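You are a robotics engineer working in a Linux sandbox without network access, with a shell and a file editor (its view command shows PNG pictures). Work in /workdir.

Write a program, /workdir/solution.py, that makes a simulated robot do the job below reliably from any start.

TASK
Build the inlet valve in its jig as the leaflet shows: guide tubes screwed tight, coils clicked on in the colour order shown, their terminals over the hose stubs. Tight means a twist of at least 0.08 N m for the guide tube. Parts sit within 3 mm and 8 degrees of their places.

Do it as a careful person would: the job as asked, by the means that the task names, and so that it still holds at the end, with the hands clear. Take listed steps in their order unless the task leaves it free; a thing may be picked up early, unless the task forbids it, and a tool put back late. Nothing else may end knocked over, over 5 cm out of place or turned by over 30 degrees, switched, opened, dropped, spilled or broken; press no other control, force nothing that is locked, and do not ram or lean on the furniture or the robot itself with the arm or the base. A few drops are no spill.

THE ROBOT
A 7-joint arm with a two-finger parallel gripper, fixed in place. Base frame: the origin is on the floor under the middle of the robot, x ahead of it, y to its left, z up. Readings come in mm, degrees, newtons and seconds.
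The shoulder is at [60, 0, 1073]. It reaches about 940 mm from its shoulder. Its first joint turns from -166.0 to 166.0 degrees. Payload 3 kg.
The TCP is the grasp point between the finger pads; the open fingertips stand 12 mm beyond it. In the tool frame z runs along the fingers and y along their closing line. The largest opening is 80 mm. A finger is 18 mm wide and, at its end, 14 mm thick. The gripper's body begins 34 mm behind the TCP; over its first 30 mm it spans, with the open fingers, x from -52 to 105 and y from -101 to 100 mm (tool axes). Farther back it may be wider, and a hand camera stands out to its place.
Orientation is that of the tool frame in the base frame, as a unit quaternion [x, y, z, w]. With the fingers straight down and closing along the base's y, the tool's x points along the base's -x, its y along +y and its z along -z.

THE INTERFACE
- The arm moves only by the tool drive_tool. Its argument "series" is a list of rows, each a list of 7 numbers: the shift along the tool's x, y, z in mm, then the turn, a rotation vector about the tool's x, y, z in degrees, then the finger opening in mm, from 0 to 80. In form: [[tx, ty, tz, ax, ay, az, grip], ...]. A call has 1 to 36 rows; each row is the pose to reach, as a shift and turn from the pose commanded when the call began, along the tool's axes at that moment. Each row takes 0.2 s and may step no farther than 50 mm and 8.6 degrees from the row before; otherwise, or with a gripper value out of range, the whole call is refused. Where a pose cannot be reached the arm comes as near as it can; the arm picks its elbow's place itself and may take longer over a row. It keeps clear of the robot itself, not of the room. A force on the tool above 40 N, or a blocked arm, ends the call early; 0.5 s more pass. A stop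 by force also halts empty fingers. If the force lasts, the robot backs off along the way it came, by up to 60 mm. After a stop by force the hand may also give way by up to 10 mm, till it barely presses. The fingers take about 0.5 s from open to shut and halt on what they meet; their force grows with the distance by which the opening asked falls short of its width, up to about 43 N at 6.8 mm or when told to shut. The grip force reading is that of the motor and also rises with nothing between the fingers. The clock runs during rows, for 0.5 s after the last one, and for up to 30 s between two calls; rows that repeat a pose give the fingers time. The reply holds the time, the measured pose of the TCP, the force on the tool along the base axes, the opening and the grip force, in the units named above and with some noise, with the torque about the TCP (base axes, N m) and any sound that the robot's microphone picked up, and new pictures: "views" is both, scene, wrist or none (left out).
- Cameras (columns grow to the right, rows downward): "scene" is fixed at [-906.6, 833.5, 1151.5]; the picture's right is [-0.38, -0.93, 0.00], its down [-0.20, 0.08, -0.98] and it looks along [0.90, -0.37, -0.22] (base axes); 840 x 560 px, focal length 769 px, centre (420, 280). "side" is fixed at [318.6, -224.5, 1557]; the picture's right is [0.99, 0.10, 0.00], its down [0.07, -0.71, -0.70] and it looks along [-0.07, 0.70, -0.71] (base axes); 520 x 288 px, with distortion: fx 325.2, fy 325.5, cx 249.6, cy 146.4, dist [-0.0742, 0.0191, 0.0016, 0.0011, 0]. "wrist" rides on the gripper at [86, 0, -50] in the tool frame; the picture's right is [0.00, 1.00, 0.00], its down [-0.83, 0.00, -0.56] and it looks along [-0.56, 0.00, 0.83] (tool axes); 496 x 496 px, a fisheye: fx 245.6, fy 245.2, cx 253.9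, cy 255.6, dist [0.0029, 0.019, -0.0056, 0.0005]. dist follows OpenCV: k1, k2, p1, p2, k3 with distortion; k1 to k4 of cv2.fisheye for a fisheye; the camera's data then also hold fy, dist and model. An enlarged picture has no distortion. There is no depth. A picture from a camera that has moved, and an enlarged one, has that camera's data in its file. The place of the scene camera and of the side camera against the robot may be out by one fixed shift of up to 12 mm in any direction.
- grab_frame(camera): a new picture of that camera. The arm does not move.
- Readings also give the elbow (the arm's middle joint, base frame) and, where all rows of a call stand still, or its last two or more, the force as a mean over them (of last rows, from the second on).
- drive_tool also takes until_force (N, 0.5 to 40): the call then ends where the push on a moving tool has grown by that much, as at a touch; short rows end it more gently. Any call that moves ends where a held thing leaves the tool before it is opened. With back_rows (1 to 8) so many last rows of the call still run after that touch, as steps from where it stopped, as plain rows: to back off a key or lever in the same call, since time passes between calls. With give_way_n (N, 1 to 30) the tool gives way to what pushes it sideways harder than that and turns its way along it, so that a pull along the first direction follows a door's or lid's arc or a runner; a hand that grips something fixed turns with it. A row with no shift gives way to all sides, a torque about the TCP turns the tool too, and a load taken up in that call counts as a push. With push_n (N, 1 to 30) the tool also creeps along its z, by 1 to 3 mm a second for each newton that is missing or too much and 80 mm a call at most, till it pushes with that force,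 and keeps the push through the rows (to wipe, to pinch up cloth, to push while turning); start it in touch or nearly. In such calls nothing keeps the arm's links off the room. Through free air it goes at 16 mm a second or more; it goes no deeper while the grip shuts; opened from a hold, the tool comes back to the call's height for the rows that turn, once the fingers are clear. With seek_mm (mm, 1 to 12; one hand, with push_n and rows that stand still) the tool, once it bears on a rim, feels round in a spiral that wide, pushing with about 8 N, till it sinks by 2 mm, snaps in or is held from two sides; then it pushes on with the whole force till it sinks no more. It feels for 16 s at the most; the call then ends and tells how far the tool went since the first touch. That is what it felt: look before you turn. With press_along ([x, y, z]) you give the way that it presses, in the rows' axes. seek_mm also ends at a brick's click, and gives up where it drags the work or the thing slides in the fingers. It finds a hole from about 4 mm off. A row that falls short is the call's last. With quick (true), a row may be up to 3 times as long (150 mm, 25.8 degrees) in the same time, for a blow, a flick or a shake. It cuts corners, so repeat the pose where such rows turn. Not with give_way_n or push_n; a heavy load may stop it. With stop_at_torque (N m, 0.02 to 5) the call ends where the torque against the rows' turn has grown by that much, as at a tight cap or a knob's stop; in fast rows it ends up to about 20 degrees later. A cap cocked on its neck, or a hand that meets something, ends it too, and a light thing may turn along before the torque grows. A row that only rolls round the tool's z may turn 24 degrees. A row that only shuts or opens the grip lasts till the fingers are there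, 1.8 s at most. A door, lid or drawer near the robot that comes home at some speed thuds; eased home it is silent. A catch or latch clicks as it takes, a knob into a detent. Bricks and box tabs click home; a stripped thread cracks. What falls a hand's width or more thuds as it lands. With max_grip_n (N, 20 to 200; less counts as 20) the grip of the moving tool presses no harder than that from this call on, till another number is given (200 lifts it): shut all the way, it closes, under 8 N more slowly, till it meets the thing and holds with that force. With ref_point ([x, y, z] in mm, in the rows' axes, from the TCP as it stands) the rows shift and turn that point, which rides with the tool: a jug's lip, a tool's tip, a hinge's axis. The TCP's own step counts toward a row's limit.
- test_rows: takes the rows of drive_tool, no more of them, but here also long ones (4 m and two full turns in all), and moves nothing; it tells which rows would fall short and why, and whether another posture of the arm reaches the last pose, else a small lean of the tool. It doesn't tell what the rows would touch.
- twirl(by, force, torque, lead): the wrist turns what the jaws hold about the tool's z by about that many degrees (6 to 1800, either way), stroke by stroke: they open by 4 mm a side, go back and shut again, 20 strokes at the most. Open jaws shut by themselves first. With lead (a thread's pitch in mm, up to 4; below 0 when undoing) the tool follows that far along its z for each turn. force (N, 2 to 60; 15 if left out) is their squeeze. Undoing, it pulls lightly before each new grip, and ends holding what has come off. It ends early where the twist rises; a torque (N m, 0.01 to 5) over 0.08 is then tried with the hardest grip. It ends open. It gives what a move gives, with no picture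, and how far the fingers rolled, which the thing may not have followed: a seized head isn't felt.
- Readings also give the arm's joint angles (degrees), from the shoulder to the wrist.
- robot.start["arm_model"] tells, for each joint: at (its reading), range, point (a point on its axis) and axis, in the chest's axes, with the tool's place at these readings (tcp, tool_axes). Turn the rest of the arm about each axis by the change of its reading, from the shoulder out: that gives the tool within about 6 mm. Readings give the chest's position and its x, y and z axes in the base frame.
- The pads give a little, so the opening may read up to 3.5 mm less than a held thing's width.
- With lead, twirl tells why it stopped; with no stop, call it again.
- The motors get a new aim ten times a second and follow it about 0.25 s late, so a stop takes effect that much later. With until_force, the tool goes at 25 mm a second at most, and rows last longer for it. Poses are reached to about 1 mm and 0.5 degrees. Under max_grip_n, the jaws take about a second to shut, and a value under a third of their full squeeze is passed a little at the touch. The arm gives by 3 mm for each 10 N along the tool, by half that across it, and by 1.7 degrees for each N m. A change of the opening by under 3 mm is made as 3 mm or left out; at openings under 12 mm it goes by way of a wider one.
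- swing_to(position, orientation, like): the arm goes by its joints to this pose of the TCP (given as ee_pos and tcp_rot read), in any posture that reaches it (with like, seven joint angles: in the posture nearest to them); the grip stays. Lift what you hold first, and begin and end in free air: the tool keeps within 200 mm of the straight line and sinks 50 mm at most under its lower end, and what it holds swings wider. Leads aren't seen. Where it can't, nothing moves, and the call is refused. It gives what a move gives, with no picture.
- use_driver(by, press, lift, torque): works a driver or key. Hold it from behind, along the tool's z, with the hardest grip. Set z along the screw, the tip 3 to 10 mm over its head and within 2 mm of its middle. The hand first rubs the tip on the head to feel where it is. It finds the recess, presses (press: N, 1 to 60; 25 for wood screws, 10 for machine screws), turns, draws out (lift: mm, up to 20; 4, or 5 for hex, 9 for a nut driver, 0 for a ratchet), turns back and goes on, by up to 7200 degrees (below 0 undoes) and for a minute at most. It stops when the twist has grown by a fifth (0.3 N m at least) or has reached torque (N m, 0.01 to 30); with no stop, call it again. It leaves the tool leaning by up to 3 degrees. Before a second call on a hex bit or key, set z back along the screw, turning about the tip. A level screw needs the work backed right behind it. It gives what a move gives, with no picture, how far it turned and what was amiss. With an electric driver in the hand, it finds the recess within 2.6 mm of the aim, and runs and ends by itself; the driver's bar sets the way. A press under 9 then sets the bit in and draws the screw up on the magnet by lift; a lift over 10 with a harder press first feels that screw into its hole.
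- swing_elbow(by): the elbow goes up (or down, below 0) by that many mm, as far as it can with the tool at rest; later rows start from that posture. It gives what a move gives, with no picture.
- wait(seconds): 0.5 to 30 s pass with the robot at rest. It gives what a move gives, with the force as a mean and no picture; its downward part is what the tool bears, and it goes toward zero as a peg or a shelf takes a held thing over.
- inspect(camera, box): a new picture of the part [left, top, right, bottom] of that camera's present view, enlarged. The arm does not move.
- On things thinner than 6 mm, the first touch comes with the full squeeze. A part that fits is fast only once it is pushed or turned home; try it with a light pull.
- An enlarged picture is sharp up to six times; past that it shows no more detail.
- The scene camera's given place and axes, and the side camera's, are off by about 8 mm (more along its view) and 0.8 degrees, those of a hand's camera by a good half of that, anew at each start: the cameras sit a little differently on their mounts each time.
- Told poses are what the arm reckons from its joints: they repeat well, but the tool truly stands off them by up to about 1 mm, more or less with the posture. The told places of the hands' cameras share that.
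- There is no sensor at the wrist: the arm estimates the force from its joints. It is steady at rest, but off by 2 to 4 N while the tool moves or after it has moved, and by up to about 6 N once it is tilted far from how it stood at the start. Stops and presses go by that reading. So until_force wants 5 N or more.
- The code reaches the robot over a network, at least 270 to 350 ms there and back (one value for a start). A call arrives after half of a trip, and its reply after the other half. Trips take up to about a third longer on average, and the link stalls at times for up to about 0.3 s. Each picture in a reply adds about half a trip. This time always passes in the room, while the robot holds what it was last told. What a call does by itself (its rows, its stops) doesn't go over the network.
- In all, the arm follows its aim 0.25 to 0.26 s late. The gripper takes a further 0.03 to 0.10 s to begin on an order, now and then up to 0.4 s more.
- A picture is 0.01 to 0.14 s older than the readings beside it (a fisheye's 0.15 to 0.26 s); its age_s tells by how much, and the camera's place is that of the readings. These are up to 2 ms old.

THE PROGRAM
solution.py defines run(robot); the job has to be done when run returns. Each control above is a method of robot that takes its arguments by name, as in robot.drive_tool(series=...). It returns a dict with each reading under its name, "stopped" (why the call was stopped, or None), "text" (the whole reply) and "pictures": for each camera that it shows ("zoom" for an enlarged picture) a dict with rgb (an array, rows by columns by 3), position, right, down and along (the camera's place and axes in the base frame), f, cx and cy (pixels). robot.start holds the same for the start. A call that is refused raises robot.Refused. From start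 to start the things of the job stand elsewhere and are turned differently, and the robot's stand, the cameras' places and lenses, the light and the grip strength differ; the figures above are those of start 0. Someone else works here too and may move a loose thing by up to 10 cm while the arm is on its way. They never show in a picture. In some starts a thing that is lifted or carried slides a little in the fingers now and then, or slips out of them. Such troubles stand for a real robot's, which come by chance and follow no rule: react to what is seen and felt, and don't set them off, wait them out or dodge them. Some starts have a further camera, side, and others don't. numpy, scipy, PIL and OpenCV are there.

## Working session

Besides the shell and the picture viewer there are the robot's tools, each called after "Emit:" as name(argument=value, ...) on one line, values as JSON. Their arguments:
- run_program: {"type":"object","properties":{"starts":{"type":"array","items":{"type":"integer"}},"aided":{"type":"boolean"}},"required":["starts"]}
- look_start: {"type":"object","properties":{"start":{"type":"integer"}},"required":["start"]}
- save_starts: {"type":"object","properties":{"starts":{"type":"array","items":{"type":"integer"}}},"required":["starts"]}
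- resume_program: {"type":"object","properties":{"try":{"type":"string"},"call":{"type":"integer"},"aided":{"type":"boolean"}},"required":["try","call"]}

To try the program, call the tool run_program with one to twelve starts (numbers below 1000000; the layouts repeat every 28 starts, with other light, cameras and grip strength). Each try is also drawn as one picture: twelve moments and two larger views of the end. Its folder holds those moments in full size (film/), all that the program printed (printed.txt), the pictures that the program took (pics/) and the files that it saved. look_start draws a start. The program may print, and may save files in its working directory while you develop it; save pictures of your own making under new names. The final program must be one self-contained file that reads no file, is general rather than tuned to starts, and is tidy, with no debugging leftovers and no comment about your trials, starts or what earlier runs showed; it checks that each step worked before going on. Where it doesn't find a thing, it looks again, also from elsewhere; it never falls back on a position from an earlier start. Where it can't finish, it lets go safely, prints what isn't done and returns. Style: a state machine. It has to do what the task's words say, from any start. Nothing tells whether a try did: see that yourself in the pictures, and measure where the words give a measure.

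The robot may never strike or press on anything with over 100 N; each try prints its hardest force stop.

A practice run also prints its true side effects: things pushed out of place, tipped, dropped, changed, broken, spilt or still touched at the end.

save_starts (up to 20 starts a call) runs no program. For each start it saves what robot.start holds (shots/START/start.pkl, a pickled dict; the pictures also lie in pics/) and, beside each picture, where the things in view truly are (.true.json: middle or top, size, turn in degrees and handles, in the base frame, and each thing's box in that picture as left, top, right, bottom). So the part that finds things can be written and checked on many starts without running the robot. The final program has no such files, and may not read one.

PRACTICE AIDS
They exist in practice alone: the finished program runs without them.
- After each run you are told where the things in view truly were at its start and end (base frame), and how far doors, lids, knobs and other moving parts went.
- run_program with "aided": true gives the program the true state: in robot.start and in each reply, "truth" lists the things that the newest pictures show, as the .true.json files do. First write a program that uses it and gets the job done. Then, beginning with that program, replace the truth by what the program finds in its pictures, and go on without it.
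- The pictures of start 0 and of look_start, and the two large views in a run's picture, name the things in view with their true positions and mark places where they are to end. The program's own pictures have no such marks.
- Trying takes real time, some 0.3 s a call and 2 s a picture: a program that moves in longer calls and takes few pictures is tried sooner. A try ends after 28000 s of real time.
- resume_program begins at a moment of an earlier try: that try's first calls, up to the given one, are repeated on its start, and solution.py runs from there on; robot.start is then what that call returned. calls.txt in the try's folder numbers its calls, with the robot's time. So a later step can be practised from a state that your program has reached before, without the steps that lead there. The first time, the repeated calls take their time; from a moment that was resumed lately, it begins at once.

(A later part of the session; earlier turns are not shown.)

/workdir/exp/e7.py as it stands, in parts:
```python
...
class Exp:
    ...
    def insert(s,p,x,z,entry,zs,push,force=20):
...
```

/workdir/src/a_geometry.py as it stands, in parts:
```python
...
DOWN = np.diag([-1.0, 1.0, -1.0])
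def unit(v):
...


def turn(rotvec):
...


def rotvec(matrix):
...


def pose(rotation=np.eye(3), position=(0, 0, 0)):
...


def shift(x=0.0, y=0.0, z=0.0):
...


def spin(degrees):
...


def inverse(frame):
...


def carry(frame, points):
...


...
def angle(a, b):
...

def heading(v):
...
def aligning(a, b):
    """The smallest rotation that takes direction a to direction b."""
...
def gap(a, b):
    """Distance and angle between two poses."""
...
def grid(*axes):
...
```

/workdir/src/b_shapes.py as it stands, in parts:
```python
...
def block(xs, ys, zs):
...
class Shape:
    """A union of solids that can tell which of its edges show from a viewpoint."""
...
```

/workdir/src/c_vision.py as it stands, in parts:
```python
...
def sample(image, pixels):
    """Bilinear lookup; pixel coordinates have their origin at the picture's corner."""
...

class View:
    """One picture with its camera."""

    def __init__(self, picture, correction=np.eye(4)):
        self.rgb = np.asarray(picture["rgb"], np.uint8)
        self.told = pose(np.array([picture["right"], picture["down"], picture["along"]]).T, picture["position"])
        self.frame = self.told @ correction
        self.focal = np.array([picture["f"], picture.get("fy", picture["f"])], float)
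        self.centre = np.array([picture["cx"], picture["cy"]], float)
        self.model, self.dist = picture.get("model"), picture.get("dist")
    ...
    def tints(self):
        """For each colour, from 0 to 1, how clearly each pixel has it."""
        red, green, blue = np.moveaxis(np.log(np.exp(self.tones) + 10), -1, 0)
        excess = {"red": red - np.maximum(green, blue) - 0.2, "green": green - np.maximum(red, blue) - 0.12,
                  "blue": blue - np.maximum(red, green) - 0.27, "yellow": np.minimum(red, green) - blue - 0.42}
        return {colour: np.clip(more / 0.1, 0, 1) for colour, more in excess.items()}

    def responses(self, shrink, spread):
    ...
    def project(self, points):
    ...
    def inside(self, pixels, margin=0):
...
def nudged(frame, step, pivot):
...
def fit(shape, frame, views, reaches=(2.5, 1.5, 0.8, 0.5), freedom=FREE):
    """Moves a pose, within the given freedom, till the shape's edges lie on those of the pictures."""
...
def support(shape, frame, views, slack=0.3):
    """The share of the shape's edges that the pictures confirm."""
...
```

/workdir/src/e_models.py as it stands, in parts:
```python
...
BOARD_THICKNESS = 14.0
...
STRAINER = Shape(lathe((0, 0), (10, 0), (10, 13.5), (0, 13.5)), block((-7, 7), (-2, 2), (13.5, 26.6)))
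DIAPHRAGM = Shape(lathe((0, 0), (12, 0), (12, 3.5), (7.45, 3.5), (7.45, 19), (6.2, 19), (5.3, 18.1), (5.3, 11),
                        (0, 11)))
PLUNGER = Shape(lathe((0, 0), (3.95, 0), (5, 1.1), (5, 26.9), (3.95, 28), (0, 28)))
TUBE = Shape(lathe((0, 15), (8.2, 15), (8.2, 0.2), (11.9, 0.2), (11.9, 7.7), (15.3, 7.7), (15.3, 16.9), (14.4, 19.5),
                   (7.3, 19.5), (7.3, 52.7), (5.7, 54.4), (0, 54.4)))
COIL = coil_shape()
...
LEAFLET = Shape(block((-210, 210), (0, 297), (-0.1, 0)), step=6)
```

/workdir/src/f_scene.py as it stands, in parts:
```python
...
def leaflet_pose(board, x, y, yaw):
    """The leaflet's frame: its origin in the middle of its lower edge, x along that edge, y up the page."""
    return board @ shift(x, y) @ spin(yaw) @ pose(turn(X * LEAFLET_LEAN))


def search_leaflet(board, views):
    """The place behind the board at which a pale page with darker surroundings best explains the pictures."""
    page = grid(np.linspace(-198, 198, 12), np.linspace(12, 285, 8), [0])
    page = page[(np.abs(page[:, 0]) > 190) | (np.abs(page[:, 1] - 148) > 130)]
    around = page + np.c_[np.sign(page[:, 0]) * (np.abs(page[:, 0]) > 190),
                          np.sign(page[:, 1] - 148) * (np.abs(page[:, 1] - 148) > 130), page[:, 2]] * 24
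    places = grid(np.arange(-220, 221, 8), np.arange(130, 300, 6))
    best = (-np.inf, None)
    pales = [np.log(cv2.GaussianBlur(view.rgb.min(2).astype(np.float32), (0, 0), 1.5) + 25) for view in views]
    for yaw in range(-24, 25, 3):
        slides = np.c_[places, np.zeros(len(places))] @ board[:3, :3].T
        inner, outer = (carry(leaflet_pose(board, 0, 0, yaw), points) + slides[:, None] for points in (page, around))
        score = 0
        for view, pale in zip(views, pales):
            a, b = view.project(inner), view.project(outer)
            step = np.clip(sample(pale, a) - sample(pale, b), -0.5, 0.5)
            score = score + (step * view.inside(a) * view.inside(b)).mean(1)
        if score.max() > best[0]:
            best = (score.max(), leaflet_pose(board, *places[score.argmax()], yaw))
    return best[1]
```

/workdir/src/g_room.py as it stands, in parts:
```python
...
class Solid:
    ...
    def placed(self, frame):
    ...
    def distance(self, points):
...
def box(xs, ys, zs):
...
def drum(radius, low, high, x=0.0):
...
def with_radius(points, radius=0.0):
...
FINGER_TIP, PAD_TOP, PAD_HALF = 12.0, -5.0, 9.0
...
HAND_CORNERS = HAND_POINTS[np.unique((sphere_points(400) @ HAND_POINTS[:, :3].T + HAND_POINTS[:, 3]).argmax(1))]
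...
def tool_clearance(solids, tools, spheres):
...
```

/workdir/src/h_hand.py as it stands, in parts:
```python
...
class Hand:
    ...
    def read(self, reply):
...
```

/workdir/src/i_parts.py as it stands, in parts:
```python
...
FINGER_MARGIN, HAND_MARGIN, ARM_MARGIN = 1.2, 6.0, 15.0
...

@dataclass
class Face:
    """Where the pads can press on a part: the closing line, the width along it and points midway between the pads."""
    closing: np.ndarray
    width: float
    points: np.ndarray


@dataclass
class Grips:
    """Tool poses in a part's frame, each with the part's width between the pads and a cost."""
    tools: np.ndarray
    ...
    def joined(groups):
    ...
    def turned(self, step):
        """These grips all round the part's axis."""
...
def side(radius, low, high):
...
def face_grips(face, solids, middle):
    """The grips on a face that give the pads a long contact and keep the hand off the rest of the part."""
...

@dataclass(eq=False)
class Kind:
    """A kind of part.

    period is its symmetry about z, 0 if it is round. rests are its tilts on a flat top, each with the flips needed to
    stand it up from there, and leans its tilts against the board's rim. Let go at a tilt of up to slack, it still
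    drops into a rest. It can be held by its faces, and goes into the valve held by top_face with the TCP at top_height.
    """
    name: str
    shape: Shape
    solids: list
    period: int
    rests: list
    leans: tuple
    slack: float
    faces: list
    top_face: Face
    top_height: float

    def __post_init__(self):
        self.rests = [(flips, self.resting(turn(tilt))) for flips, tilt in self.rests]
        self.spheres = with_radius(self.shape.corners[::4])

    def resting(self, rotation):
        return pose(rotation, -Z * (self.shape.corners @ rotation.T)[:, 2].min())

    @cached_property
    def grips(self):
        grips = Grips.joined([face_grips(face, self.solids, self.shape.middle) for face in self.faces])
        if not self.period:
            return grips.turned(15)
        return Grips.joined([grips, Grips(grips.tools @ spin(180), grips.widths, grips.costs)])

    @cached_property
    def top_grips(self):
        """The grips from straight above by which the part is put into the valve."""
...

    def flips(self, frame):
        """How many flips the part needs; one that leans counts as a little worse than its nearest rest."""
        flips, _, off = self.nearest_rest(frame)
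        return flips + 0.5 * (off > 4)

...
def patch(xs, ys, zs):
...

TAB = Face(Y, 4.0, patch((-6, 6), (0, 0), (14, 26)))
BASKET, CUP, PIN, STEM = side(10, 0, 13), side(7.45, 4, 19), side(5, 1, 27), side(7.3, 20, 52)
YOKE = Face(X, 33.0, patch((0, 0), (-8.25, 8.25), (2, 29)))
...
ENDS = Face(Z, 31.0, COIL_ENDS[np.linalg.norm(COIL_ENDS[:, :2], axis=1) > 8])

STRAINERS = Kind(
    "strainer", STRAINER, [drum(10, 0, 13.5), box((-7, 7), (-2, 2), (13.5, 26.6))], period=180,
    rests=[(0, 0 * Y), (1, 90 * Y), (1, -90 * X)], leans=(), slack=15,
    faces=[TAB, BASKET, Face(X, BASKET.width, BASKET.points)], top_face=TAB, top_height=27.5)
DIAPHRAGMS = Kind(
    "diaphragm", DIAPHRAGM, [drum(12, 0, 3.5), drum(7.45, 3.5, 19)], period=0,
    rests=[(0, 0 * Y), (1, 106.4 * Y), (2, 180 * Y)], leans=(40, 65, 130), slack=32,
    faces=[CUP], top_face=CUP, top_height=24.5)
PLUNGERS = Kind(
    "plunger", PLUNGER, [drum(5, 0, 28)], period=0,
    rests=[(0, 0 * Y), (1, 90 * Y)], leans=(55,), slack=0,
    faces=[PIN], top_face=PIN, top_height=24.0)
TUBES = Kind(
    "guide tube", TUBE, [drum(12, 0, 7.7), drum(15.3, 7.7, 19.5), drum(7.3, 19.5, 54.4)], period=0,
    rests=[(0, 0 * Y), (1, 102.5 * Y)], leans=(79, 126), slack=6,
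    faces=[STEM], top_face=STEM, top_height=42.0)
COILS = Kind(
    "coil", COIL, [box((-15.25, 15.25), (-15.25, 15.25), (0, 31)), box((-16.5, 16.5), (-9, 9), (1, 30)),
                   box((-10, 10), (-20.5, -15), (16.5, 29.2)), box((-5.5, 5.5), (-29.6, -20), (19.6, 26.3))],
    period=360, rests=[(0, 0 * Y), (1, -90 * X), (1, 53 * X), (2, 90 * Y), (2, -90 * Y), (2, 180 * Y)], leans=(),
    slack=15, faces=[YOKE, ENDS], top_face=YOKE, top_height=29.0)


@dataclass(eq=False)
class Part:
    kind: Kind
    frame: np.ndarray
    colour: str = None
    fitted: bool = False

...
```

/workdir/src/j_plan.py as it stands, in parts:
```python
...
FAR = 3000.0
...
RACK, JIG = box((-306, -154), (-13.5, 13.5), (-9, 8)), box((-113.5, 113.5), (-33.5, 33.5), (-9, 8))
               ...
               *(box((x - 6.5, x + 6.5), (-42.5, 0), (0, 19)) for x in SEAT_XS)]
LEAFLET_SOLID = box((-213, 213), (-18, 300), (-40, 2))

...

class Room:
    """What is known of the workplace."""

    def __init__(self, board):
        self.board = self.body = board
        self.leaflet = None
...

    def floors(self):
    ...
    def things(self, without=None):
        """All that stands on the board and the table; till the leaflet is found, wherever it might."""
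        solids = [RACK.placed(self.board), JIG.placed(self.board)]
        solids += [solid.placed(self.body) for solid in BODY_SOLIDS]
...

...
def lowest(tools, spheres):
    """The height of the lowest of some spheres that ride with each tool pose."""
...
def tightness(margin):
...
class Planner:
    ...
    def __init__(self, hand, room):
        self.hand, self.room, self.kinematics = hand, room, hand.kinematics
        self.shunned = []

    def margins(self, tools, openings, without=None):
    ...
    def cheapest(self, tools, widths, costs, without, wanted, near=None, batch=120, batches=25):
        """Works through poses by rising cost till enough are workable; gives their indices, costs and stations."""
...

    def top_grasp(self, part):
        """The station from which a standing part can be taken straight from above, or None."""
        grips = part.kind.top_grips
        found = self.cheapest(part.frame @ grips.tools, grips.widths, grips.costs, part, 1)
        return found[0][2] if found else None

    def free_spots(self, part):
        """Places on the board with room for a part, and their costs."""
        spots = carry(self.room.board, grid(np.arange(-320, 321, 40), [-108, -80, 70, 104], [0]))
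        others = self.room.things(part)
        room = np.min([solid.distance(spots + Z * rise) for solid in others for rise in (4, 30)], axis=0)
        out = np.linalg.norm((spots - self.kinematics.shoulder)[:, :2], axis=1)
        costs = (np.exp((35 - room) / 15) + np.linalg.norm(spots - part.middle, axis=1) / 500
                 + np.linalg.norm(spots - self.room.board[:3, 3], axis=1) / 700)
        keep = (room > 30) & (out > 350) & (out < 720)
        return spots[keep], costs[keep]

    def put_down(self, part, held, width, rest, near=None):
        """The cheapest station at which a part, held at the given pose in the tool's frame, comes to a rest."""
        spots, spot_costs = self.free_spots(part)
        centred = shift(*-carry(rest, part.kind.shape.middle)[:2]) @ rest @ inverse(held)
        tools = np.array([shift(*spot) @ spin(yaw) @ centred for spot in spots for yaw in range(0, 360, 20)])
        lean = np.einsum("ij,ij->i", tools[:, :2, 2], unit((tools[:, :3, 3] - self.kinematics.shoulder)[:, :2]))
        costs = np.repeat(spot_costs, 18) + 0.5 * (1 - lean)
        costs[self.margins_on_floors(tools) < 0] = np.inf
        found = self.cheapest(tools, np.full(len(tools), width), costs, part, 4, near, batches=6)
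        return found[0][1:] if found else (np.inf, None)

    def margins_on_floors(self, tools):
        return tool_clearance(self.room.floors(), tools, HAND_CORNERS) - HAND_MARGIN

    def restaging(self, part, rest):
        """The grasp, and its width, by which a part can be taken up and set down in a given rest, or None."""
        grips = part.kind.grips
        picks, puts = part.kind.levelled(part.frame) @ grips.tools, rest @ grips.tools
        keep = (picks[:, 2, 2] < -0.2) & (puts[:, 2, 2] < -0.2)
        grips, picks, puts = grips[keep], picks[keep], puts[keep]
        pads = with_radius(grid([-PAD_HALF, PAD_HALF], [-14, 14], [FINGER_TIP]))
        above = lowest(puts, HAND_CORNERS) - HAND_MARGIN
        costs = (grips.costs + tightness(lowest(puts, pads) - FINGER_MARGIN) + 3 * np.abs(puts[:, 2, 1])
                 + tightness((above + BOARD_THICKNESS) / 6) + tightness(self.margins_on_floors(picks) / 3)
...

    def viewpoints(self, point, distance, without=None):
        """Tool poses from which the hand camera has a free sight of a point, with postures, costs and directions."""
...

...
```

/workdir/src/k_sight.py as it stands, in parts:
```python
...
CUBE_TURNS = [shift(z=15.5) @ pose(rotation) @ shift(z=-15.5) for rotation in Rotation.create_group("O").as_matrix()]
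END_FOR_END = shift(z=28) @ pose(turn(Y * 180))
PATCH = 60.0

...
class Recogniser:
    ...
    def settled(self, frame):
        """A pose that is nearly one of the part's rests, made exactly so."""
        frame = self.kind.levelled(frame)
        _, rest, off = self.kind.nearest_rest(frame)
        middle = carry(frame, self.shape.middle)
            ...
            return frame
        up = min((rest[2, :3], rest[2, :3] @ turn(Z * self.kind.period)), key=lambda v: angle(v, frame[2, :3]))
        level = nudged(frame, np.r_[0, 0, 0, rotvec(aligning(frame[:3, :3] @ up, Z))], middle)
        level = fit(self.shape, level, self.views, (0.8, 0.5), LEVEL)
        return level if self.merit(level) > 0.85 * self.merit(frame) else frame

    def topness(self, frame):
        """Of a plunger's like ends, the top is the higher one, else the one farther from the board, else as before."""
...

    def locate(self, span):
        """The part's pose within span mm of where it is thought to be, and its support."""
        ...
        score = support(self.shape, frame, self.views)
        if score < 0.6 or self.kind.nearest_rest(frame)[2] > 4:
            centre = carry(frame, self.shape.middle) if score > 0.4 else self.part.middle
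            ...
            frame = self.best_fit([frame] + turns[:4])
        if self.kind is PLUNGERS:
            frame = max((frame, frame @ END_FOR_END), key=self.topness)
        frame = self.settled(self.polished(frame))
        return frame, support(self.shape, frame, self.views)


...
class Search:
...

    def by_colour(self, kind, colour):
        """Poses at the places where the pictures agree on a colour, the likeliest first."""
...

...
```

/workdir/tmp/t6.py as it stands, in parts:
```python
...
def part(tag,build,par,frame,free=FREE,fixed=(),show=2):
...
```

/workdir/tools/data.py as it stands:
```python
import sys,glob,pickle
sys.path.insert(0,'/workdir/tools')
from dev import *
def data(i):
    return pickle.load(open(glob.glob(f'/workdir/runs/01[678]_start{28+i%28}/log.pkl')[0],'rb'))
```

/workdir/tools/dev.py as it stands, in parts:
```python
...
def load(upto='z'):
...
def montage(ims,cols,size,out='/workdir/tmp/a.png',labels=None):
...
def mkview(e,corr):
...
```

View /workdir/tmp/a.png

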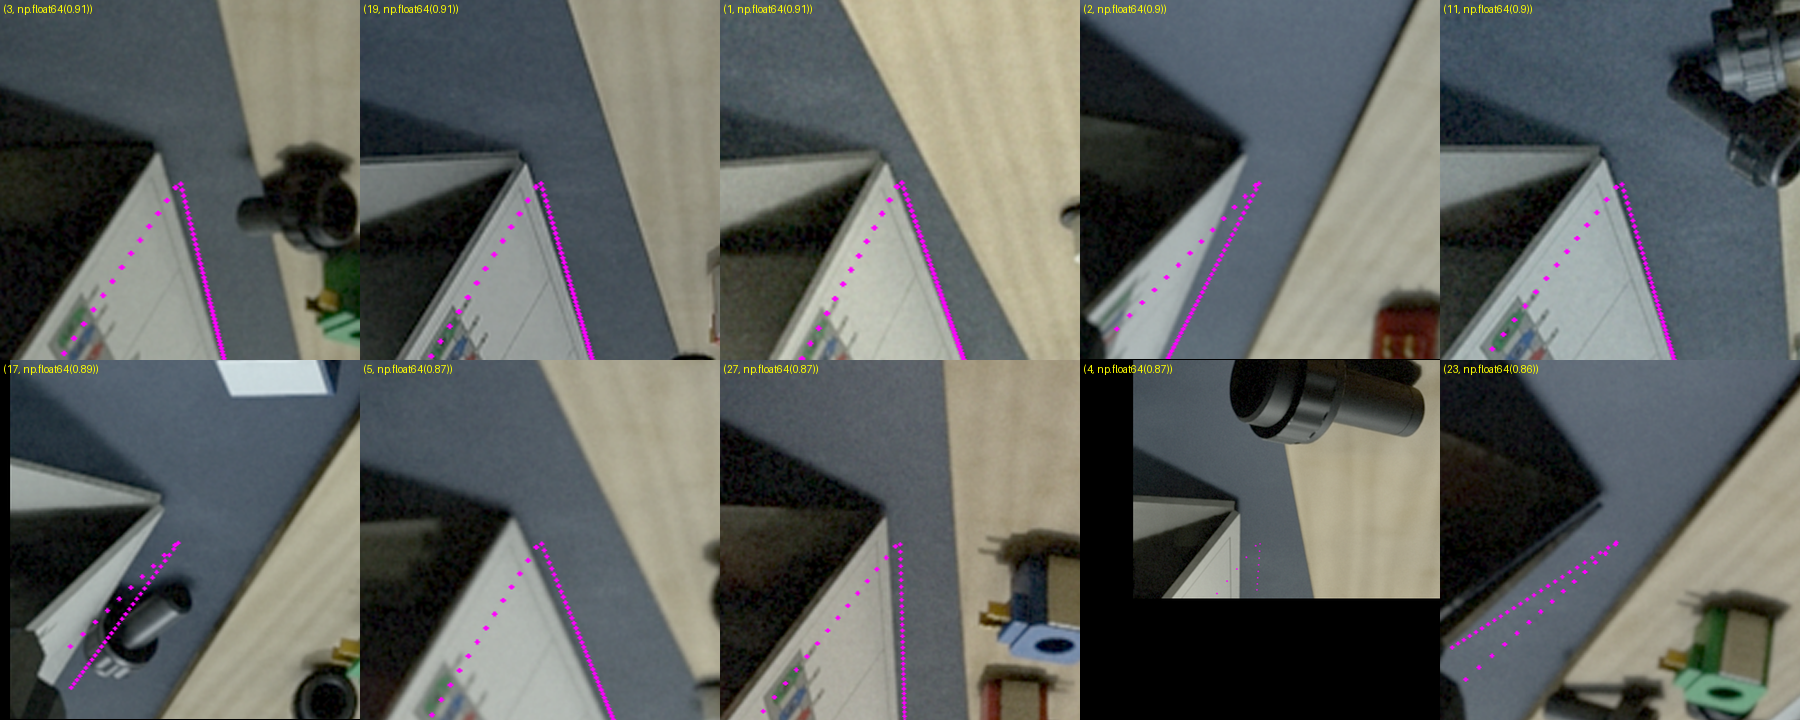

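```bash
cd /workdir && cat > tmp/p5.py <<'EOF'
import sys; sys.path.insert(0,'tmp')
from p1 import *
for i in (2,3,15,22,23,24):
    D=data(i); L=D['L']; B=D['B']
    vs=[mkview(e,D['correction']) for e in D['log'] if not e['tag'].startswith('part')]
    v0=[mkview(e,D['correction']) for e in D['log'] if e['tag']=='leaf'][0]
    res=[]
    for k in (1.0,1.01,1.02,1.025,1.03,1.035,1.04):
        S=Shape(block((-210*k,210*k),(0,297*k),(-0.1,0)),step=6)
        F=pose(L[:3,:3],v0.eye+(L[:3,3]-v0.eye)*k); F=fit(S,F,vs,(3,2,1.2))
        res.append((round(support(S,F,vs,0.6),3),k,F))
    print(i,[r[:2] for r in res]); s,k,F=max(res,key=lambda r:r[0]); Fb=inverse(B)@F
    t=[t for t in D['truth'] if 'leaf' in t['name']][0]
    print('   ',Fb[:3,3],angle(Fb[:3,2],Z),'true centre in level leaflet frame',(np.array(t['centre'])+D['bias']-F[:3,3])@turn(Z*heading(F[:3,0])))
EOF
python3 tmp/p5.py
```

```text
2 [(np.float64(0.382), 1.0), (np.float64(0.495), 1.01), (np.float64(0.54), 1.02), (np.float64(0.569), 1.025), (np.float64(0.554), 1.03), (np.float64(0.491), 1.035), (np.float64(0.522), 1.04)]
    [-70.8  170.49  -9.5 ] 58.415298795701425 true centre in level leaflet frame [  1.28  98.57 129.06]
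3 [(np.float64(0.472), 1.0), (np.float64(0.488), 1.01), (np.float64(0.548), 1.02), (np.float64(0.597), 1.025), (np.float64(0.559), 1.03), (np.float64(0.572), 1.035), (np.float64(0.58), 1.04)]
    [-104.89  174.04   -9.47] 58.738037344855215 true centre in level leaflet frame [  0.    96.06 128.82]
15 [(np.float64(0.331), 1.0), (np.float64(0.431), 1.01), (np.float64(0.559), 1.02), (np.float64(0.552), 1.025), (np.float64(0.582), 1.03), (np.float64(0.609), 1.035), (np.float64(0.651), 1.04)]
    [-98.7  192.28 -14.4 ] 57.9157690158441 true centre in level leaflet frame [  2.26  95.63 134.06]
22 [(np.float64(0.438), 1.0), (np.float64(0.418), 1.01), (np.float64(0.452), 1.02), (np.float64(0.575), 1.025), (np.float64(0.577), 1.03), (np.float64(0.623), 1.035), (np.float64(0.643), 1.04)]
    [ -7.18 181.75 -14.33] 57.50121257845505 true centre in level leaflet frame [  0.76  96.54 134.24]
23 [(np.float64(0.476), 1.0), (np.float64(0.466), 1.01), (np.float64(0.51), 1.02), (np.float64(0.547), 1.025), (np.float64(0.541), 1.03), (np.float64(0.594), 1.035), (np.float64(0.607), 1.04)]
    [-36.68 206.75 -14.65] 58.0612779797199 true centre in level leaflet frame [  5.05  97.37 134.37]
24 [(np.float64(0.439), 1.0), (np.float64(0.564), 1.01), (np.float64(0.641), 1.02), (np.float64(0.665), 1.025), (np.float64(0.605), 1.03), (np.float64(0.66), 1.035), (np.float64(0.716), 1.04)]
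    [ 35.79 211.75 -16.18] 58.143193825221005 true centre in level leaflet frame [ -3.58  93.7  136.41]
```

```bash
cd /workdir && cat > tmp/p5.py <<'EOF'
import sys; sys.path.insert(0,'tmp')
from p1 import *
for i in (2,3,15,22,23,24,17,18):
    D=data(i); L=D['L']; B=D['B']
    vs=[mkview(e,D['correction']) for e in D['log'] if not e['tag'].startswith('part')]
    v0=[mkview(e,D['correction']) for e in D['log'] if e['tag']=='leaf'][0]
    res=[]
    for w,hh in ((428,305),(430,307),(432,305),(432,307),(432,309),(434,309),(436,309),(436,313),(440,313)):
        k=w/420
        S=Shape(block((-w/2,w/2),(0,hh),(-0.1,0)),step=6)
        F=pose(L[:3,:3],v0.eye+(L[:3,3]-v0.eye)*k); F1=fit(S,F,[v0],(4,3,2)); F=fit(S,F1,vs,(3,2,1.2))
        res.append((round(float(support(S,F,vs,0.6)),3),(w,hh),F,F1))
    print(i,[r[:2] for r in res]); s,k,F,F1=max(res,key=lambda r:r[0]); Fb=inverse(B)@F
    print('   ',k,Fb[:3,3],angle(Fb[:3,2],Z),(inverse(B)@F1)[:3,3],angle(F1[:3,2],Z))
EOF
python3 tmp/p5.py
```

```text
2 [(0.579, (428, 305)), (0.504, (430, 307)), (0.559, (432, 305)), (0.475, (432, 307)), (0.495, (432, 309)), (0.498, (434, 309)), (0.521, (436, 309)), (0.386, (436, 313)), (0.378, (440, 313))]
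    (428, 305) [-69.77 170.49  -9.89] 58.972411372378886 [-69.79 171.17 -10.3 ] 59.19800398468715
3 [(0.601, (428, 305)), (0.616, (430, 307)), (0.582, (432, 305)), (0.588, (432, 307)), (0.6, (432, 309)), (0.587, (434, 309)), (0.581, (436, 309)), (0.424, (436, 313)), (0.427, (440, 313))]
    (430, 307) [-104.02  175.81  -13.51] 59.569834323645296 [-104.05  176.01  -13.11] 59.45810345539825
15 [(0.557, (428, 305)), (0.669, (430, 307)), (0.554, (432, 305)), (0.652, (432, 307)), (0.606, (432, 309)), (0.636, (434, 309)), (0.651, (436, 309)), (0.348, (436, 313)), (0.423, (440, 313))]
    (430, 307) [-96.37 191.72 -13.92] 59.33614424105556 [-96.6  192.03 -13.79] 59.27111483017397
22 [(0.589, (428, 305)), (0.672, (430, 307)), (0.568, (432, 305)), (0.659, (432, 307)), (0.64, (432, 309)), (0.639, (434, 309)), (0.634, (436, 309)), (0.51, (436, 313)), (0.496, (440, 313))]
    (430, 307) [ -6.49 181.79 -14.27] 59.5753157486667 [ -6.92 181.54 -12.96] 58.93566278577042
23 [(0.561, (428, 305)), (0.61, (430, 307)), (0.561, (432, 305)), (0.601, (432, 307)), (0.601, (432, 309)), (0.62, (434, 309)), (0.618, (436, 309)), (0.394, (436, 313)), (0.425, (440, 313))]
    (434, 309) [-35.41 206.61 -14.69] 58.57155813745296 [-35.23 207.01 -15.08] 58.79470725674097
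24 [(0.617, (428, 305)), (0.652, (430, 307)), (0.652, (432, 305)), (0.647, (432, 307)), (0.703, (432, 309)), (0.701, (434, 309)), (0.723, (436, 309)), (0.488, (436, 313)), (0.493, (440, 313))]
    (436, 309) [ 35.52 211.73 -16.27] 58.310467298829714 [ 35.71 212.42 -16.47] 58.45544136946641
17 [(0.578, (428, 305)), (0.57, (430, 307)), (0.574, (432, 305)), (0.567, (432, 307)), (0.507, (432, 309)), (0.515, (434, 309)), (0.506, (436, 309)), (0.472, (436, 313)), (0.444, (440, 313))]
    (428, 305) [-69.1  186.49 -11.83] 59.53840768766018 [-69.07 186.6  -11.7 ] 59.48626354822381
18 [(0.517, (428, 305)), (0.489, (430, 307)), (0.503, (432, 305)), (0.495, (432, 307)), (0.455, (432, 309)), (0.438, (434, 309)), (0.432, (436, 309)), (0.484, (436, 313)), (0.474, (440, 313))]
    (428, 305) [116.62 162.7  -11.53] 59.62664031180698 [117.06 163.37 -11.97] 59.72171114676655
```

```bash
cd /workdir && sed -i 's/^LEAFLET_SIZE, LEAFLET_LEAN = .*/LEAFLET_LEAN = 59.0/; s/^LEAFLET = Shape.*/LEAFLET = Shape(block((-215, 215), (0, 307), (-0.1, 0)), step=6)/' src/e_models.py && grep -n LEAFLET_SIZE src/*; cat > tmp/p6.py <<'EOF'
import sys; sys.path.insert(0,'tmp')
from p1 import *
ims=[];names=set()
for i in range(28):
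    D=data(i); B=D['B']; names|={t['name'] for t in D['truth']}
    e=[e for e in D['log'] if e['tag']=='body'][0]; v=mkview(e,D['correction'])
    g=grid(np.arange(560,-300,-3.),np.arange(-660,660,3.),[-14])[:,[1,0,2]]; n=len(np.arange(560,-300,-3.))
    px=v.project(carry(B,g)).reshape(n,-1,2); im=sample(v.rgb,px)*v.inside(px)[...,None]
    ims.append((255*(im/255.)**0.6).astype(np.uint8))
print(names); montage(ims,5,380,labels=list(range(28)))
EOF
python3 tmp/p6.py
```

```text
{'blue coil', 'inlet valve body', 'guide tube', 'plunger', 'red coil', 'inlet valve leaflet', 'diaphragm', 'inlet strainer', 'inlet valve board', 'green coil'}
```

View /workdir/tmp/a.png

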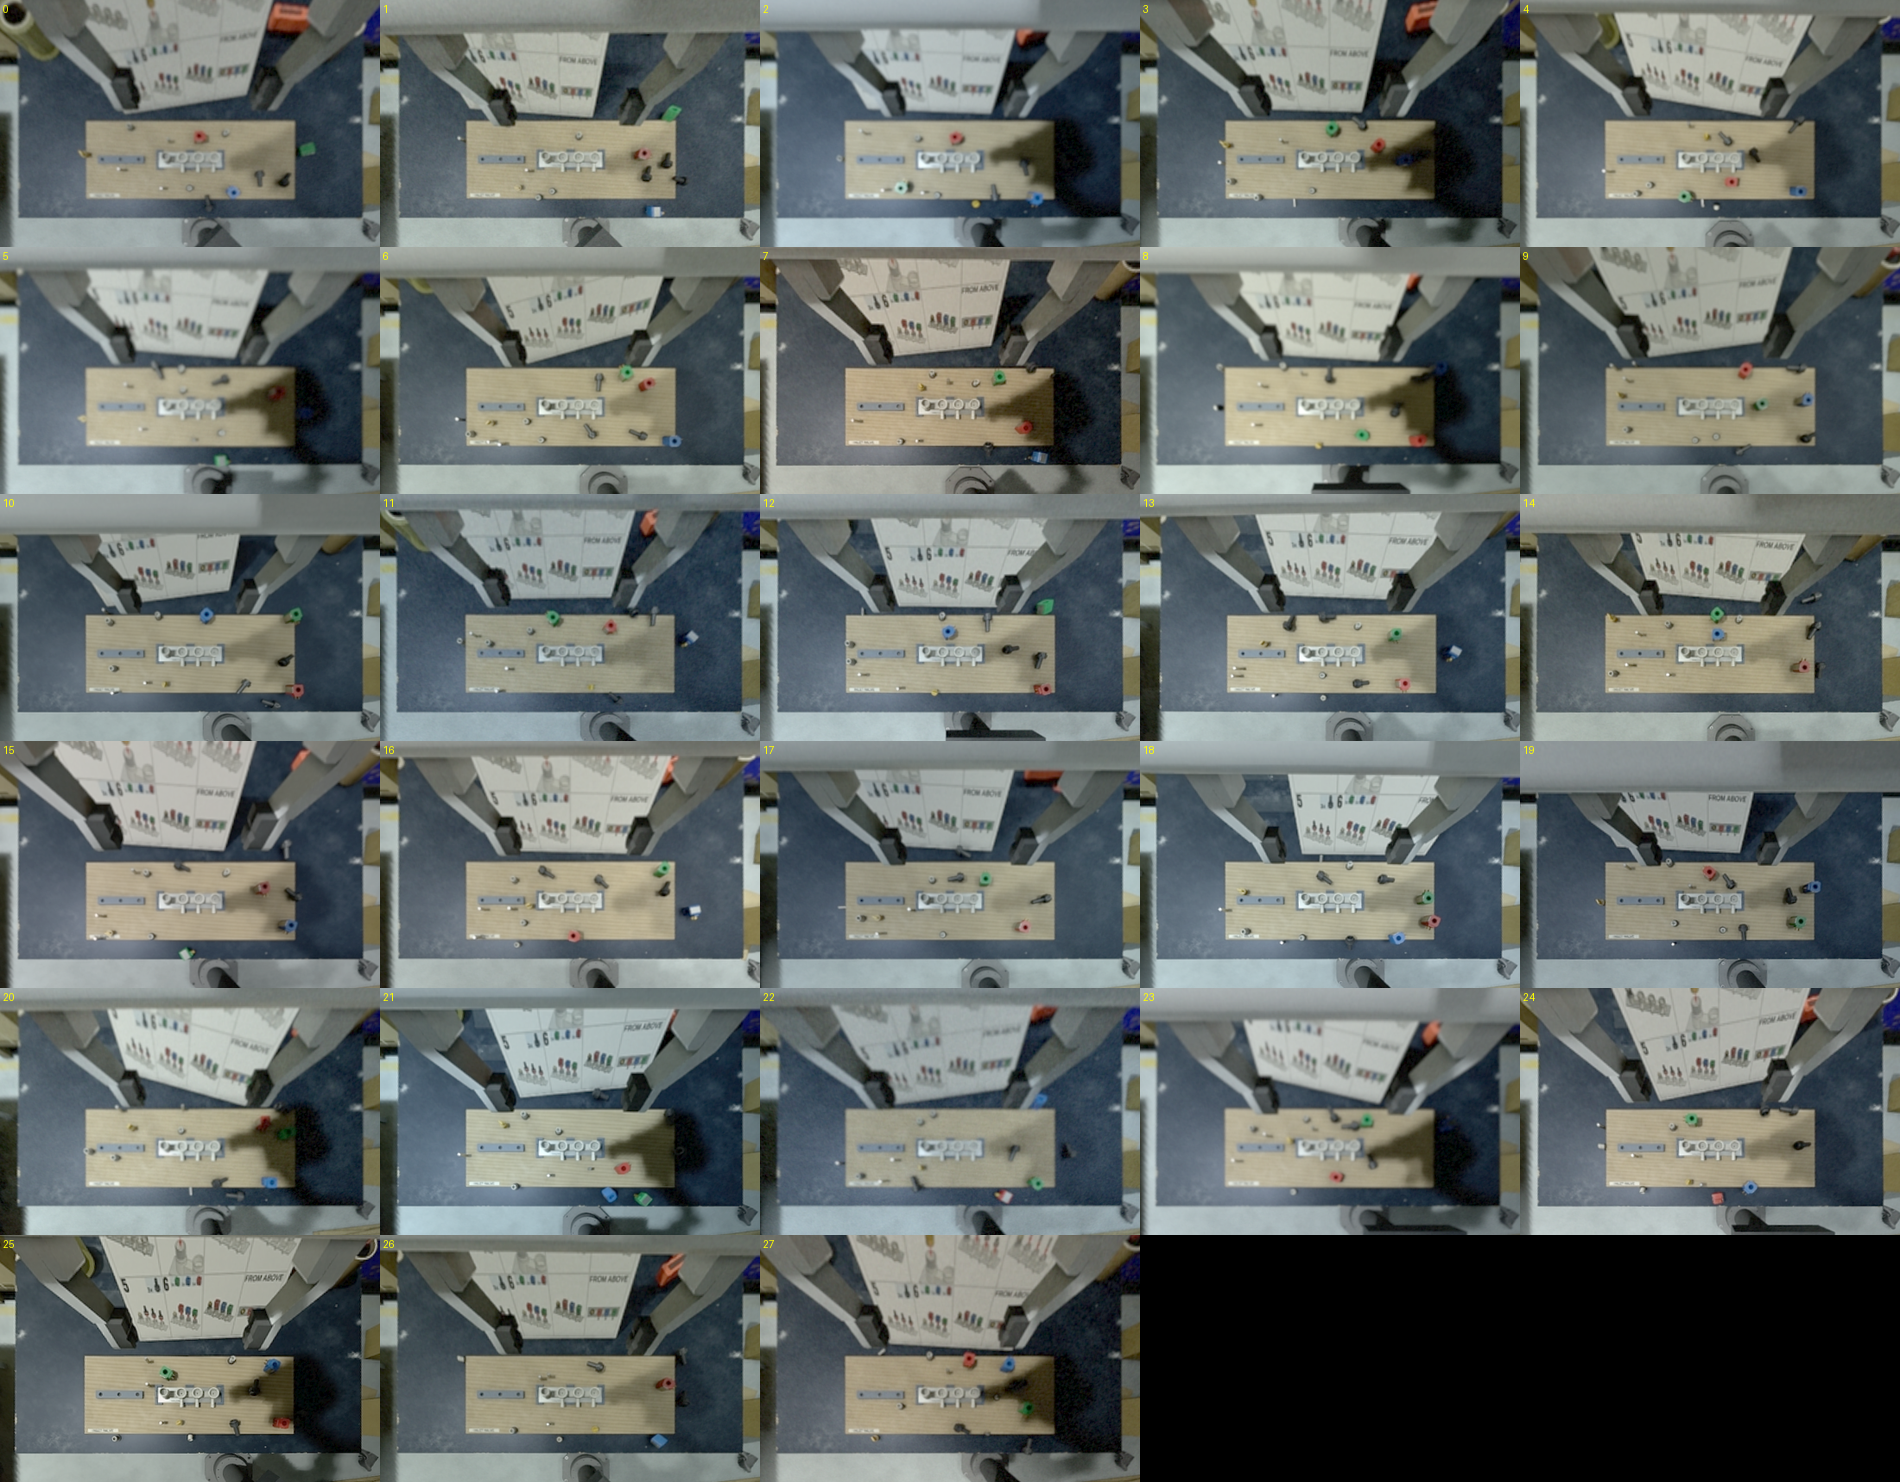

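```bash
cd /workdir && python3 - <<'EOF'
import re
def sub(path, old, new):
    s=open(path).read(); assert s.count(old)==1,(path,old,s.count(old)); open(path,'w').write(s.replace(old,new))
# leaflet
sub('src/f_scene.py','return board @ shift(x, y) @ spin(yaw)','return board @ shift(x, y, 2 - BOARD_THICKNESS) @ spin(yaw)')
sub('src/f_scene.py','''    page = grid(np.linspace(-198, 198, 12), np.linspace(12, 285, 8), [0])
    page = page[(np.abs(page[:, 0]) > 190) | (np.abs(page[:, 1] - 148) > 130)]
    around = page + np.c_[np.sign(page[:, 0]) * (np.abs(page[:, 0]) > 190),
                          np.sign(page[:, 1] - 148) * (np.abs(page[:, 1] - 148) > 130), page[:, 2]] * 24
    places = grid(np.arange(-220, 221, 8), np.arange(130, 300, 6))
''','''    page = grid(np.linspace(-203, 203, 12), np.linspace(12, 295, 8), [0])
    outward = 1.0 * (page == page.max(0)) - (page == page.min(0))
    page, around = page[outward.any(1)], (page + 24 * outward)[outward.any(1)]
    places = grid(np.arange(-220, 221, 8), np.arange(130, 310, 6))
''')
sub('src/j_plan.py','LEAFLET_SOLID = box((-213, 213), (-18, 300), (-40, 2))','LEAFLET_SOLID = box((-218, 218), (-4, 310), (-40, 1.5))\nBACK_OF_TABLE = box((-FAR, FAR), (370, FAR), (-20, 180))')
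sub('src/j_plan.py','solids = [RACK.placed(self.board), JIG.placed(self.board)]','solids = [solid.placed(self.board) for solid in (RACK, JIG, BACK_OF_TABLE)]')
# tints
sub('src/c_vision.py','''        """For each colour, from 0 to 1, how clearly each pixel has it."""
        red, green, blue = np.moveaxis(np.log(np.exp(self.tones) + 10), -1, 0)
        excess = {"red": red - np.maximum(green, blue) - 0.2, "green": green - np.maximum(red, blue) - 0.12,
                  "blue": blue - np.maximum(red, green) - 0.27, "yellow": np.minimum(red, green) - blue - 0.42}
        return {colour: np.clip(more / 0.1, 0, 1) for colour, more in excess.items()}
''','''        return tints(self.rgb)
''')
sub('src/c_vision.py','''class View:
''','''def tints(rgb):
    """For each colour, from 0 to 1, how clearly each pixel has it."""
    red, green, blue = np.moveaxis(np.log(cv2.GaussianBlur(rgb.astype(np.float32), (0, 0), 1.0) + 20), -1, 0)
    excess = {"red": red - np.maximum(green, blue) - 0.2, "green": green - np.maximum(red, blue) - 0.12,
              "blue": blue - np.maximum(red, green) - 0.27, "yellow": np.minimum(red, green) - blue - 0.42}
    return {colour: np.clip(more / 0.1, 0, 1) for colour, more in excess.items()}


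class View:
''')
# kinds
sub('src/i_parts.py','''    period is its symmetry about z, 0 if it is round. rests are its tilts on a flat top, each with the flips needed to
    stand it up from there, and leans its tilts against the board's rim. Let go at a tilt of up to slack, it still
    drops into a rest. It can be held by its faces, and goes into the valve held by top_face with the TCP at top_height.
    """
    name: str
    shape: Shape
    solids: list
    period: int
    rests: list
    leans: tuple
    slack: float
    faces: list
    top_face: Face
    top_height: float
''','''    period is its symmetry about z, 0 if it is round, and twin a turn that leaves it looking the same. rests are its
    tilts on a flat top, each with the flips needed to stand it up from there, and leans its tilts against the board's
    rim. Let go at a tilt of up to slack, it still drops into a rest. It can be held by its faces, and well enough to
    be fetched out of a corner by its pinches. It goes into the valve held by its first face with the TCP at top_height.
    A fit to pictures of it has a support of at least least_support.
    """
    name: str
    shape: Shape
    solids: list
    period: int
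    rests: list
    slack: float
    faces: list
    pinches: list
    top_height: float
    least_support: float
    leans: tuple = ()
    twin: np.ndarray = None
''')
s=open('src/i_parts.py').read()
a=s.index('    @cached_property\n    def grips'); b=s.index('    def flips(self')
s=s[:a]+'''    def grips_on(self, faces):
        grips = Grips.joined([face_grips(face, self.solids, self.shape.middle) for face in faces])
        if not self.period:
            return grips.turned(15)
        return Grips.joined([grips, Grips(grips.tools @ spin(180), grips.widths, grips.costs)])

    @cached_property
    def grips(self):
        return self.grips_on(self.faces)

    @cached_property
    def loose_grips(self):
        return self.grips_on(self.pinches)

    @cached_property
    def top_grips(self):
        """The grips from straight above by which the part is put into the valve."""
        face = self.faces[0]
        tool = pose(turn(Z * (heading(face.closing) - 90)) @ DOWN, Z * self.top_height)
        return Grips(tool[None], np.array([face.width]), np.zeros(1)).turned(180 if self.period else 15)

    def levelled(self, frame):
        """The same pose, with a round part turned about its axis so that its y is level."""
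        level = np.cross(Z, frame[:3, 2])
        if self.period or np.linalg.norm(level) < 0.02:
            return frame
        return frame @ spin(heading(level @ frame[:3, :3]) - 90)

    def twins(self, frame):
        """The poses that look the same as the given one, that nearest to a rest first."""
        frames = [frame] if self.twin is None else [frame, frame @ self.twin]
        return sorted(map(self.levelled, frames), key=lambda twin: round(self.nearest_rest(twin)[2]))

    def nearest_rest(self, frame):
        """The flips and the frame of the rest nearest to a pose, and the angle between the two."""
        offs = [angle(self.levelled(frame)[2, :3], rest[2, :3]) for _, rest in self.rests]
        return *self.rests[int(np.argmin(offs))], min(offs)

'''+s[b:]
a=s.index('STRAINERS = Kind('); b=s.index('@dataclass(eq=False)\nclass Part')
s=s[:a]+'''STRAINERS = Kind(
    "strainer", STRAINER, [drum(10, 0, 13.5), box((-7, 7), (-2, 2), (13.5, 26.6))], period=180, twin=spin(180),
    rests=[(0, 0 * Y), (1, 90 * Y), (1, -90 * X)], slack=15, faces=[TAB, BASKET, Face(X, 20.0, BASKET.points)],
    pinches=[Face(unit([1, way, 0]), 20.0, BASKET.points) for way in (-1, 1)] + [end_to_end(26.6, 0, 0)],
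    top_height=27.5, least_support=0.42)
DIAPHRAGMS = Kind(
    "diaphragm", DIAPHRAGM, [drum(12, 0, 3.5), drum(7.45, 3.5, 19)], period=0,
    rests=[(0, 0 * Y), (1, 106.4 * Y), (2, 180 * Y)], leans=(40, 65, 130), slack=32, faces=[CUP],
    pinches=[end_to_end(19, 0, 0), Face(Y, 24.0, patch((-4, 4), (0, 0), (1, 3)))],
    top_height=24.5, least_support=0.4)
PLUNGERS = Kind(
    "plunger", PLUNGER, [drum(5, 0, 28)], period=0, twin=shift(z=28) @ pose(turn(Y * 180)),
    rests=[(0, 0 * Y), (1, 90 * Y)], leans=(55,), slack=0, faces=[PIN],
    pinches=[end_to_end(28, 0, 0), end_to_end(28, 5, 5), Face(turn(X * 25) @ Y, 19.5, PIN.points)],
    top_height=24.0, least_support=0.47)
TUBES = Kind(
    "guide tube", TUBE, [drum(12, 0, 7.7), drum(15.3, 7.7, 19.5), drum(7.3, 19.5, 54.4)], period=0,
    rests=[(0, 0 * Y), (1, 102.5 * Y)], leans=(79, 126), slack=6, faces=[STEM],
    pinches=[end_to_end(54.4, 0, 0), end_to_end(54.4, 12, 6.5), Face(turn(X * 20) @ Y, 22.0, STEM.points)],
    top_height=42.0, least_support=0.32)
COILS = Kind(
    "coil", COIL, [box((-15.25, 15.25), (-15.25, 15.25), (0, 31)), box((-16.5, 16.5), (-9, 9), (1, 30)),
                   box((-10, 10), (-20.5, -15), (16.5, 29.2)), box((-5.5, 5.5), (-29.6, -20), (19.6, 26.3))],
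    period=360, rests=[(0, 0 * Y), (1, -90 * X), (1, 53 * X), (2, 90 * Y), (2, -90 * Y), (2, 180 * Y)], slack=15,
    faces=[YOKE, ENDS], pinches=[Face(unit([1, way, 0]), 38.0, side(0, 2, 29).points) for way in (-1, 1)],
    top_height=29.0, least_support=0.37)


'''+s[b:]
s=s.replace('''TAB = Face(Y''','''def end_to_end(length, low_radius, high_radius):
    """The pinch between opposite rims of a round part's two ends."""
    low, high = np.array([0, -low_radius, 0]), np.array([0, high_radius, length])
    return Face(unit(high - low), np.linalg.norm(high - low), (low + high) / 2 + patch((-4.5, 4.5), (0, 0), (0, 0)))


TAB = Face(Y''')
open('src/i_parts.py','w').write(s)

s=open('src/j_plan.py').read()
s=s.replace('''class Room:
''','''@dataclass
class Move:
    """A way to take a part up: the part's pose, the grasp, the width between the pads and the tilt to let it go in."""
    frame: np.ndarray
    station: Station
    width: float
    release: np.ndarray = None


class Room:
''')
s=s.replace('''        self.shunned = []
''','''        self.shunned, self.taken_spots = [], []
''')
a=s.index('    def top_grasp('); b=s.index('    def viewpoints(')
s=s[:a]+'''    def top_grasp(self, part):
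        """The move that takes a standing part straight from above, or None."""
        grips, frame = part.kind.top_grips, part.kind.twins(part.frame)[0]
        found = self.cheapest(frame @ grips.tools, grips.widths, grips.costs, part, 1)
        return Move(frame, found[0][2], grips.widths[0]) if found else None

    def free_spots(self, part):
        """Places on the board with room for a part, and their costs."""
        spots = carry(self.room.board, grid(np.arange(-320, 321, 40), [-108, -80, 70, 104], [0]))
        others = self.room.things(part) + [drum(30, -50, 50).placed(shift(*spot)) for spot in self.taken_spots[-3:]]
        room = np.min([solid.distance(spots + Z * rise) for solid in others for rise in (4, 30)], axis=0)
        out = np.linalg.norm((spots - self.kinematics.shoulder)[:, :2], axis=1)
        costs = (np.exp((35 - room) / 15) + np.linalg.norm(spots - part.middle, axis=1) / 500
                 + np.linalg.norm(spots - self.room.board[:3, 3], axis=1) / 700)
        keep = (room > 30) & (out > 350) & (out < 720)
        return spots[keep], costs[keep]

    def put_downs(self, part, held, width, release, near=None):
        """Costs and stations at which a part, held at the given pose in the tool's frame, is on the board."""
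        spots, spot_costs = self.free_spots(part)
        centred = shift(*-carry(release, part.kind.shape.middle)[:2]) @ release @ inverse(held)
        tools = np.array([shift(*spot) @ spin(yaw) @ centred for spot in spots for yaw in range(0, 360, 20)])
        tools = tools.reshape(-1, 4, 4)
        outward = unit((tools[:, :3, 3] - self.kinematics.shoulder) * [1, 1, 0])
        lean, lie = (np.einsum("ij,ij->i", frames[:, :3, 2], outward) for frames in (tools, tools @ held))
        costs = np.repeat(spot_costs, 18) + 0.5 * (1 - lean) + 0.7 * (1 + lie)
        costs[self.margins_on_floors(tools) < 0] = np.inf
        return [entry[1:] for entry in self.cheapest(tools, np.full(len(tools), width), costs, part, 8, near, batches=6)]

    def margins_on_floors(self, tools):
        return tool_clearance(self.room.floors(), tools, HAND_CORNERS) - HAND_MARGIN

    def restaging(self, part, frame, grips, release):
        """The cheapest move by which a part can be taken up and let go on the board at a given tilt, or None."""
        picks, puts = frame @ grips.tools, release @ grips.tools
        keep = (picks[:, 2, 2] < -0.2) & (puts[:, 2, 2] < -0.2)
        grips, picks, puts = grips[keep], picks[keep], puts[keep]
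        pads = with_radius(grid([-PAD_HALF, PAD_HALF], [-14, 14], [FINGER_TIP]))
        above = lowest(puts, HAND_CORNERS) - HAND_MARGIN
        costs = (grips.costs + tightness(lowest(puts, pads) - FINGER_MARGIN) + 3 * np.abs(puts[:, 2, 1])
                 + tightness((above + BOARD_THICKNESS) / 6) + tightness(self.margins_on_floors(picks) / 3)
                 + 0.5 * (2 + picks[:, 2, 2] + puts[:, 2, 2]))
        costs[tool_clearance(self.room.floors(), picks, pads) < FINGER_MARGIN] = np.inf
        plans, tried = [], []
        for k, cost, station in self.cheapest(picks, grips.widths, costs, part, 12):
            if len(plans) >= 3 or len(tried) >= 12:
                break
            if all(gap(station.tool, other)[1] > 5 or gap(station.tool, other)[0] > 6 for other in tried):
                tried.append(station.tool)
                found = self.put_downs(part, inverse(grips.tools[k]), grips.widths[k], release, station.posture)
                if found:
                    plans.append((cost + found[0][0], Move(frame, station, grips.widths[k], release)))
        return min(plans, key=lambda plan: plan[0])[1] if plans else None

    def progress(self, part):
        """A move that takes a standing part to the valve or brings another nearer to standing, or None."""
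        kind = part.kind
        twins = kind.twins(part.frame)
        flips = kind.flips(twins[0])
        if not flips:
            return self.top_grasp(part)
        moves = (self.restaging(part, frame, kind.grips, kind.release(rest, frame, slack))
                 for fewer, rest in kind.rests if fewer < flips for slack in sorted({0, kind.slack}) for frame in twins)
        return next(filter(None, moves), None)

    def clearing(self, part):
        """A move that takes a part as it lies to a free place, or None."""
        kind = part.kind
        frame = kind.twins(part.frame)[0]
        release = kind.resting(frame[:3, :3])
        return self.restaging(part, frame, kind.grips, release) or self.restaging(part, frame, kind.loose_grips, release)

'''+s[b:]
open('src/j_plan.py','w').write(s)

s=open('src/k_sight.py').read()
s=s.replace('END_FOR_END = shift(z=28) @ pose(turn(Y * 180))\n','')
a=s.index('    def topness('); b=s.index('    def locate(')
s=s[:a]+s[b:]
s=s.replace('''        if self.kind is PLUNGERS:
            frame = max((frame, frame @ END_FOR_END), key=self.topness)
''','')
s=s.replace('''        frame = self.kind.levelled(frame)
        _, rest, off''','''        frame = self.kind.twins(frame)[0]
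        _, rest, off''')
s=s.replace('''        up = min((rest[2, :3], rest[2, :3] @ turn(Z * self.kind.period)), key=lambda v: angle(v, frame[2, :3]))
        level = nudged(frame, np.r_[0, 0, 0, rotvec(aligning(frame[:3, :3] @ up, Z))], middle)
''','''        level = nudged(frame, np.r_[0, 0, 0, rotvec(aligning(frame[:3, :3] @ rest[2, :3], Z))], middle)
''')
s=s.replace('if score < 0.6 or self.kind.nearest_rest(frame)[2] > 4:','if score < 0.6 or self.kind.flips(self.kind.twins(frame)[0]) % 1:')
s=s.replace('def by_colour(self, kind, colour):','def by_colour(self, colour):')
open('src/k_sight.py','w').write(s)
EOF
cat > tmp/p7.py <<'EOF'
import sys; sys.path.insert(0,'tools')
from data import *; globals().update(load())
out={}
for i in range(28):
    D=data(i); v=[mkview(e,D['correction']) for e in D['log'] if e['tag']=='leaf'][0]
    L=fit(LEAFLET,search_leaflet(D['B'],[v]),[v],(14,10,6,4,2)); Lb=inverse(D['B'])@L; out[i]=L
    print(i,Lb[:3,3],round(angle(Lb[:3,2],Z),1),round(support(LEAFLET,L,[v],1.5),2))
pickle.dump(out,open('tmp/leaf.pkl','wb'))
EOF
python3 tmp/p7.py
```

```text
0 [-17.04 196.17 -13.45] 59.2 0.96
1 [-136.25  167.43  -14.83] 59.7 0.98
2 [-70.04 172.69 -12.89] 59.3 0.95
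3 [-104.05  176.01  -13.11] 59.5 0.98
4 [-26.75 189.55 -12.7 ] 59.2 0.97
5 [-59.72 189.37 -12.23] 59.0 0.95
6 [ 54.39 212.21 -13.33] 59.2 0.98
7 [-69.37 193.22 -14.32] 59.2 0.99
8 [-43.63 176.31 -12.22] 59.2 0.95
9 [-23.77 202.44 -14.04] 59.2 0.97
10 [-77.14 195.92 -14.03] 59.4 0.99
11 [-72.29 196.86 -13.47] 59.5 0.98
12 [ 34.07 168.07 -15.1 ] 59.7 0.97
13 [ 41.63 198.65 -14.56] 59.5 0.97
14 [  6.53 198.77 -14.74] 59.2 0.98
15 [-96.6  192.03 -13.8 ] 59.3 0.97
16 [  0.71 173.51 -14.45] 59.5 0.98
17 [-69.31 188.18 -14.28] 59.6 0.97
18 [117.56 164.88 -14.55] 59.8 0.99
19 [-109.39  181.36  -15.3 ] 59.6 0.99
20 [-13.47 205.82 -13.22] 59.2 0.95
21 [ 39.21 198.66 -14.46] 59.1 0.97
22 [ -6.91 181.55 -12.97] 58.9 0.95
23 [-34.68 204.86 -12.28] 58.9 0.95
24 [ 34.34 210.17 -14.17] 59.1 0.98
25 [ 42.04 198.87 -14.46] 59.3 0.99
26 [-54.27 198.94 -14.26] 59.5 0.97
27 [  3.48 169.72 -13.83] 59.3 0.97
```

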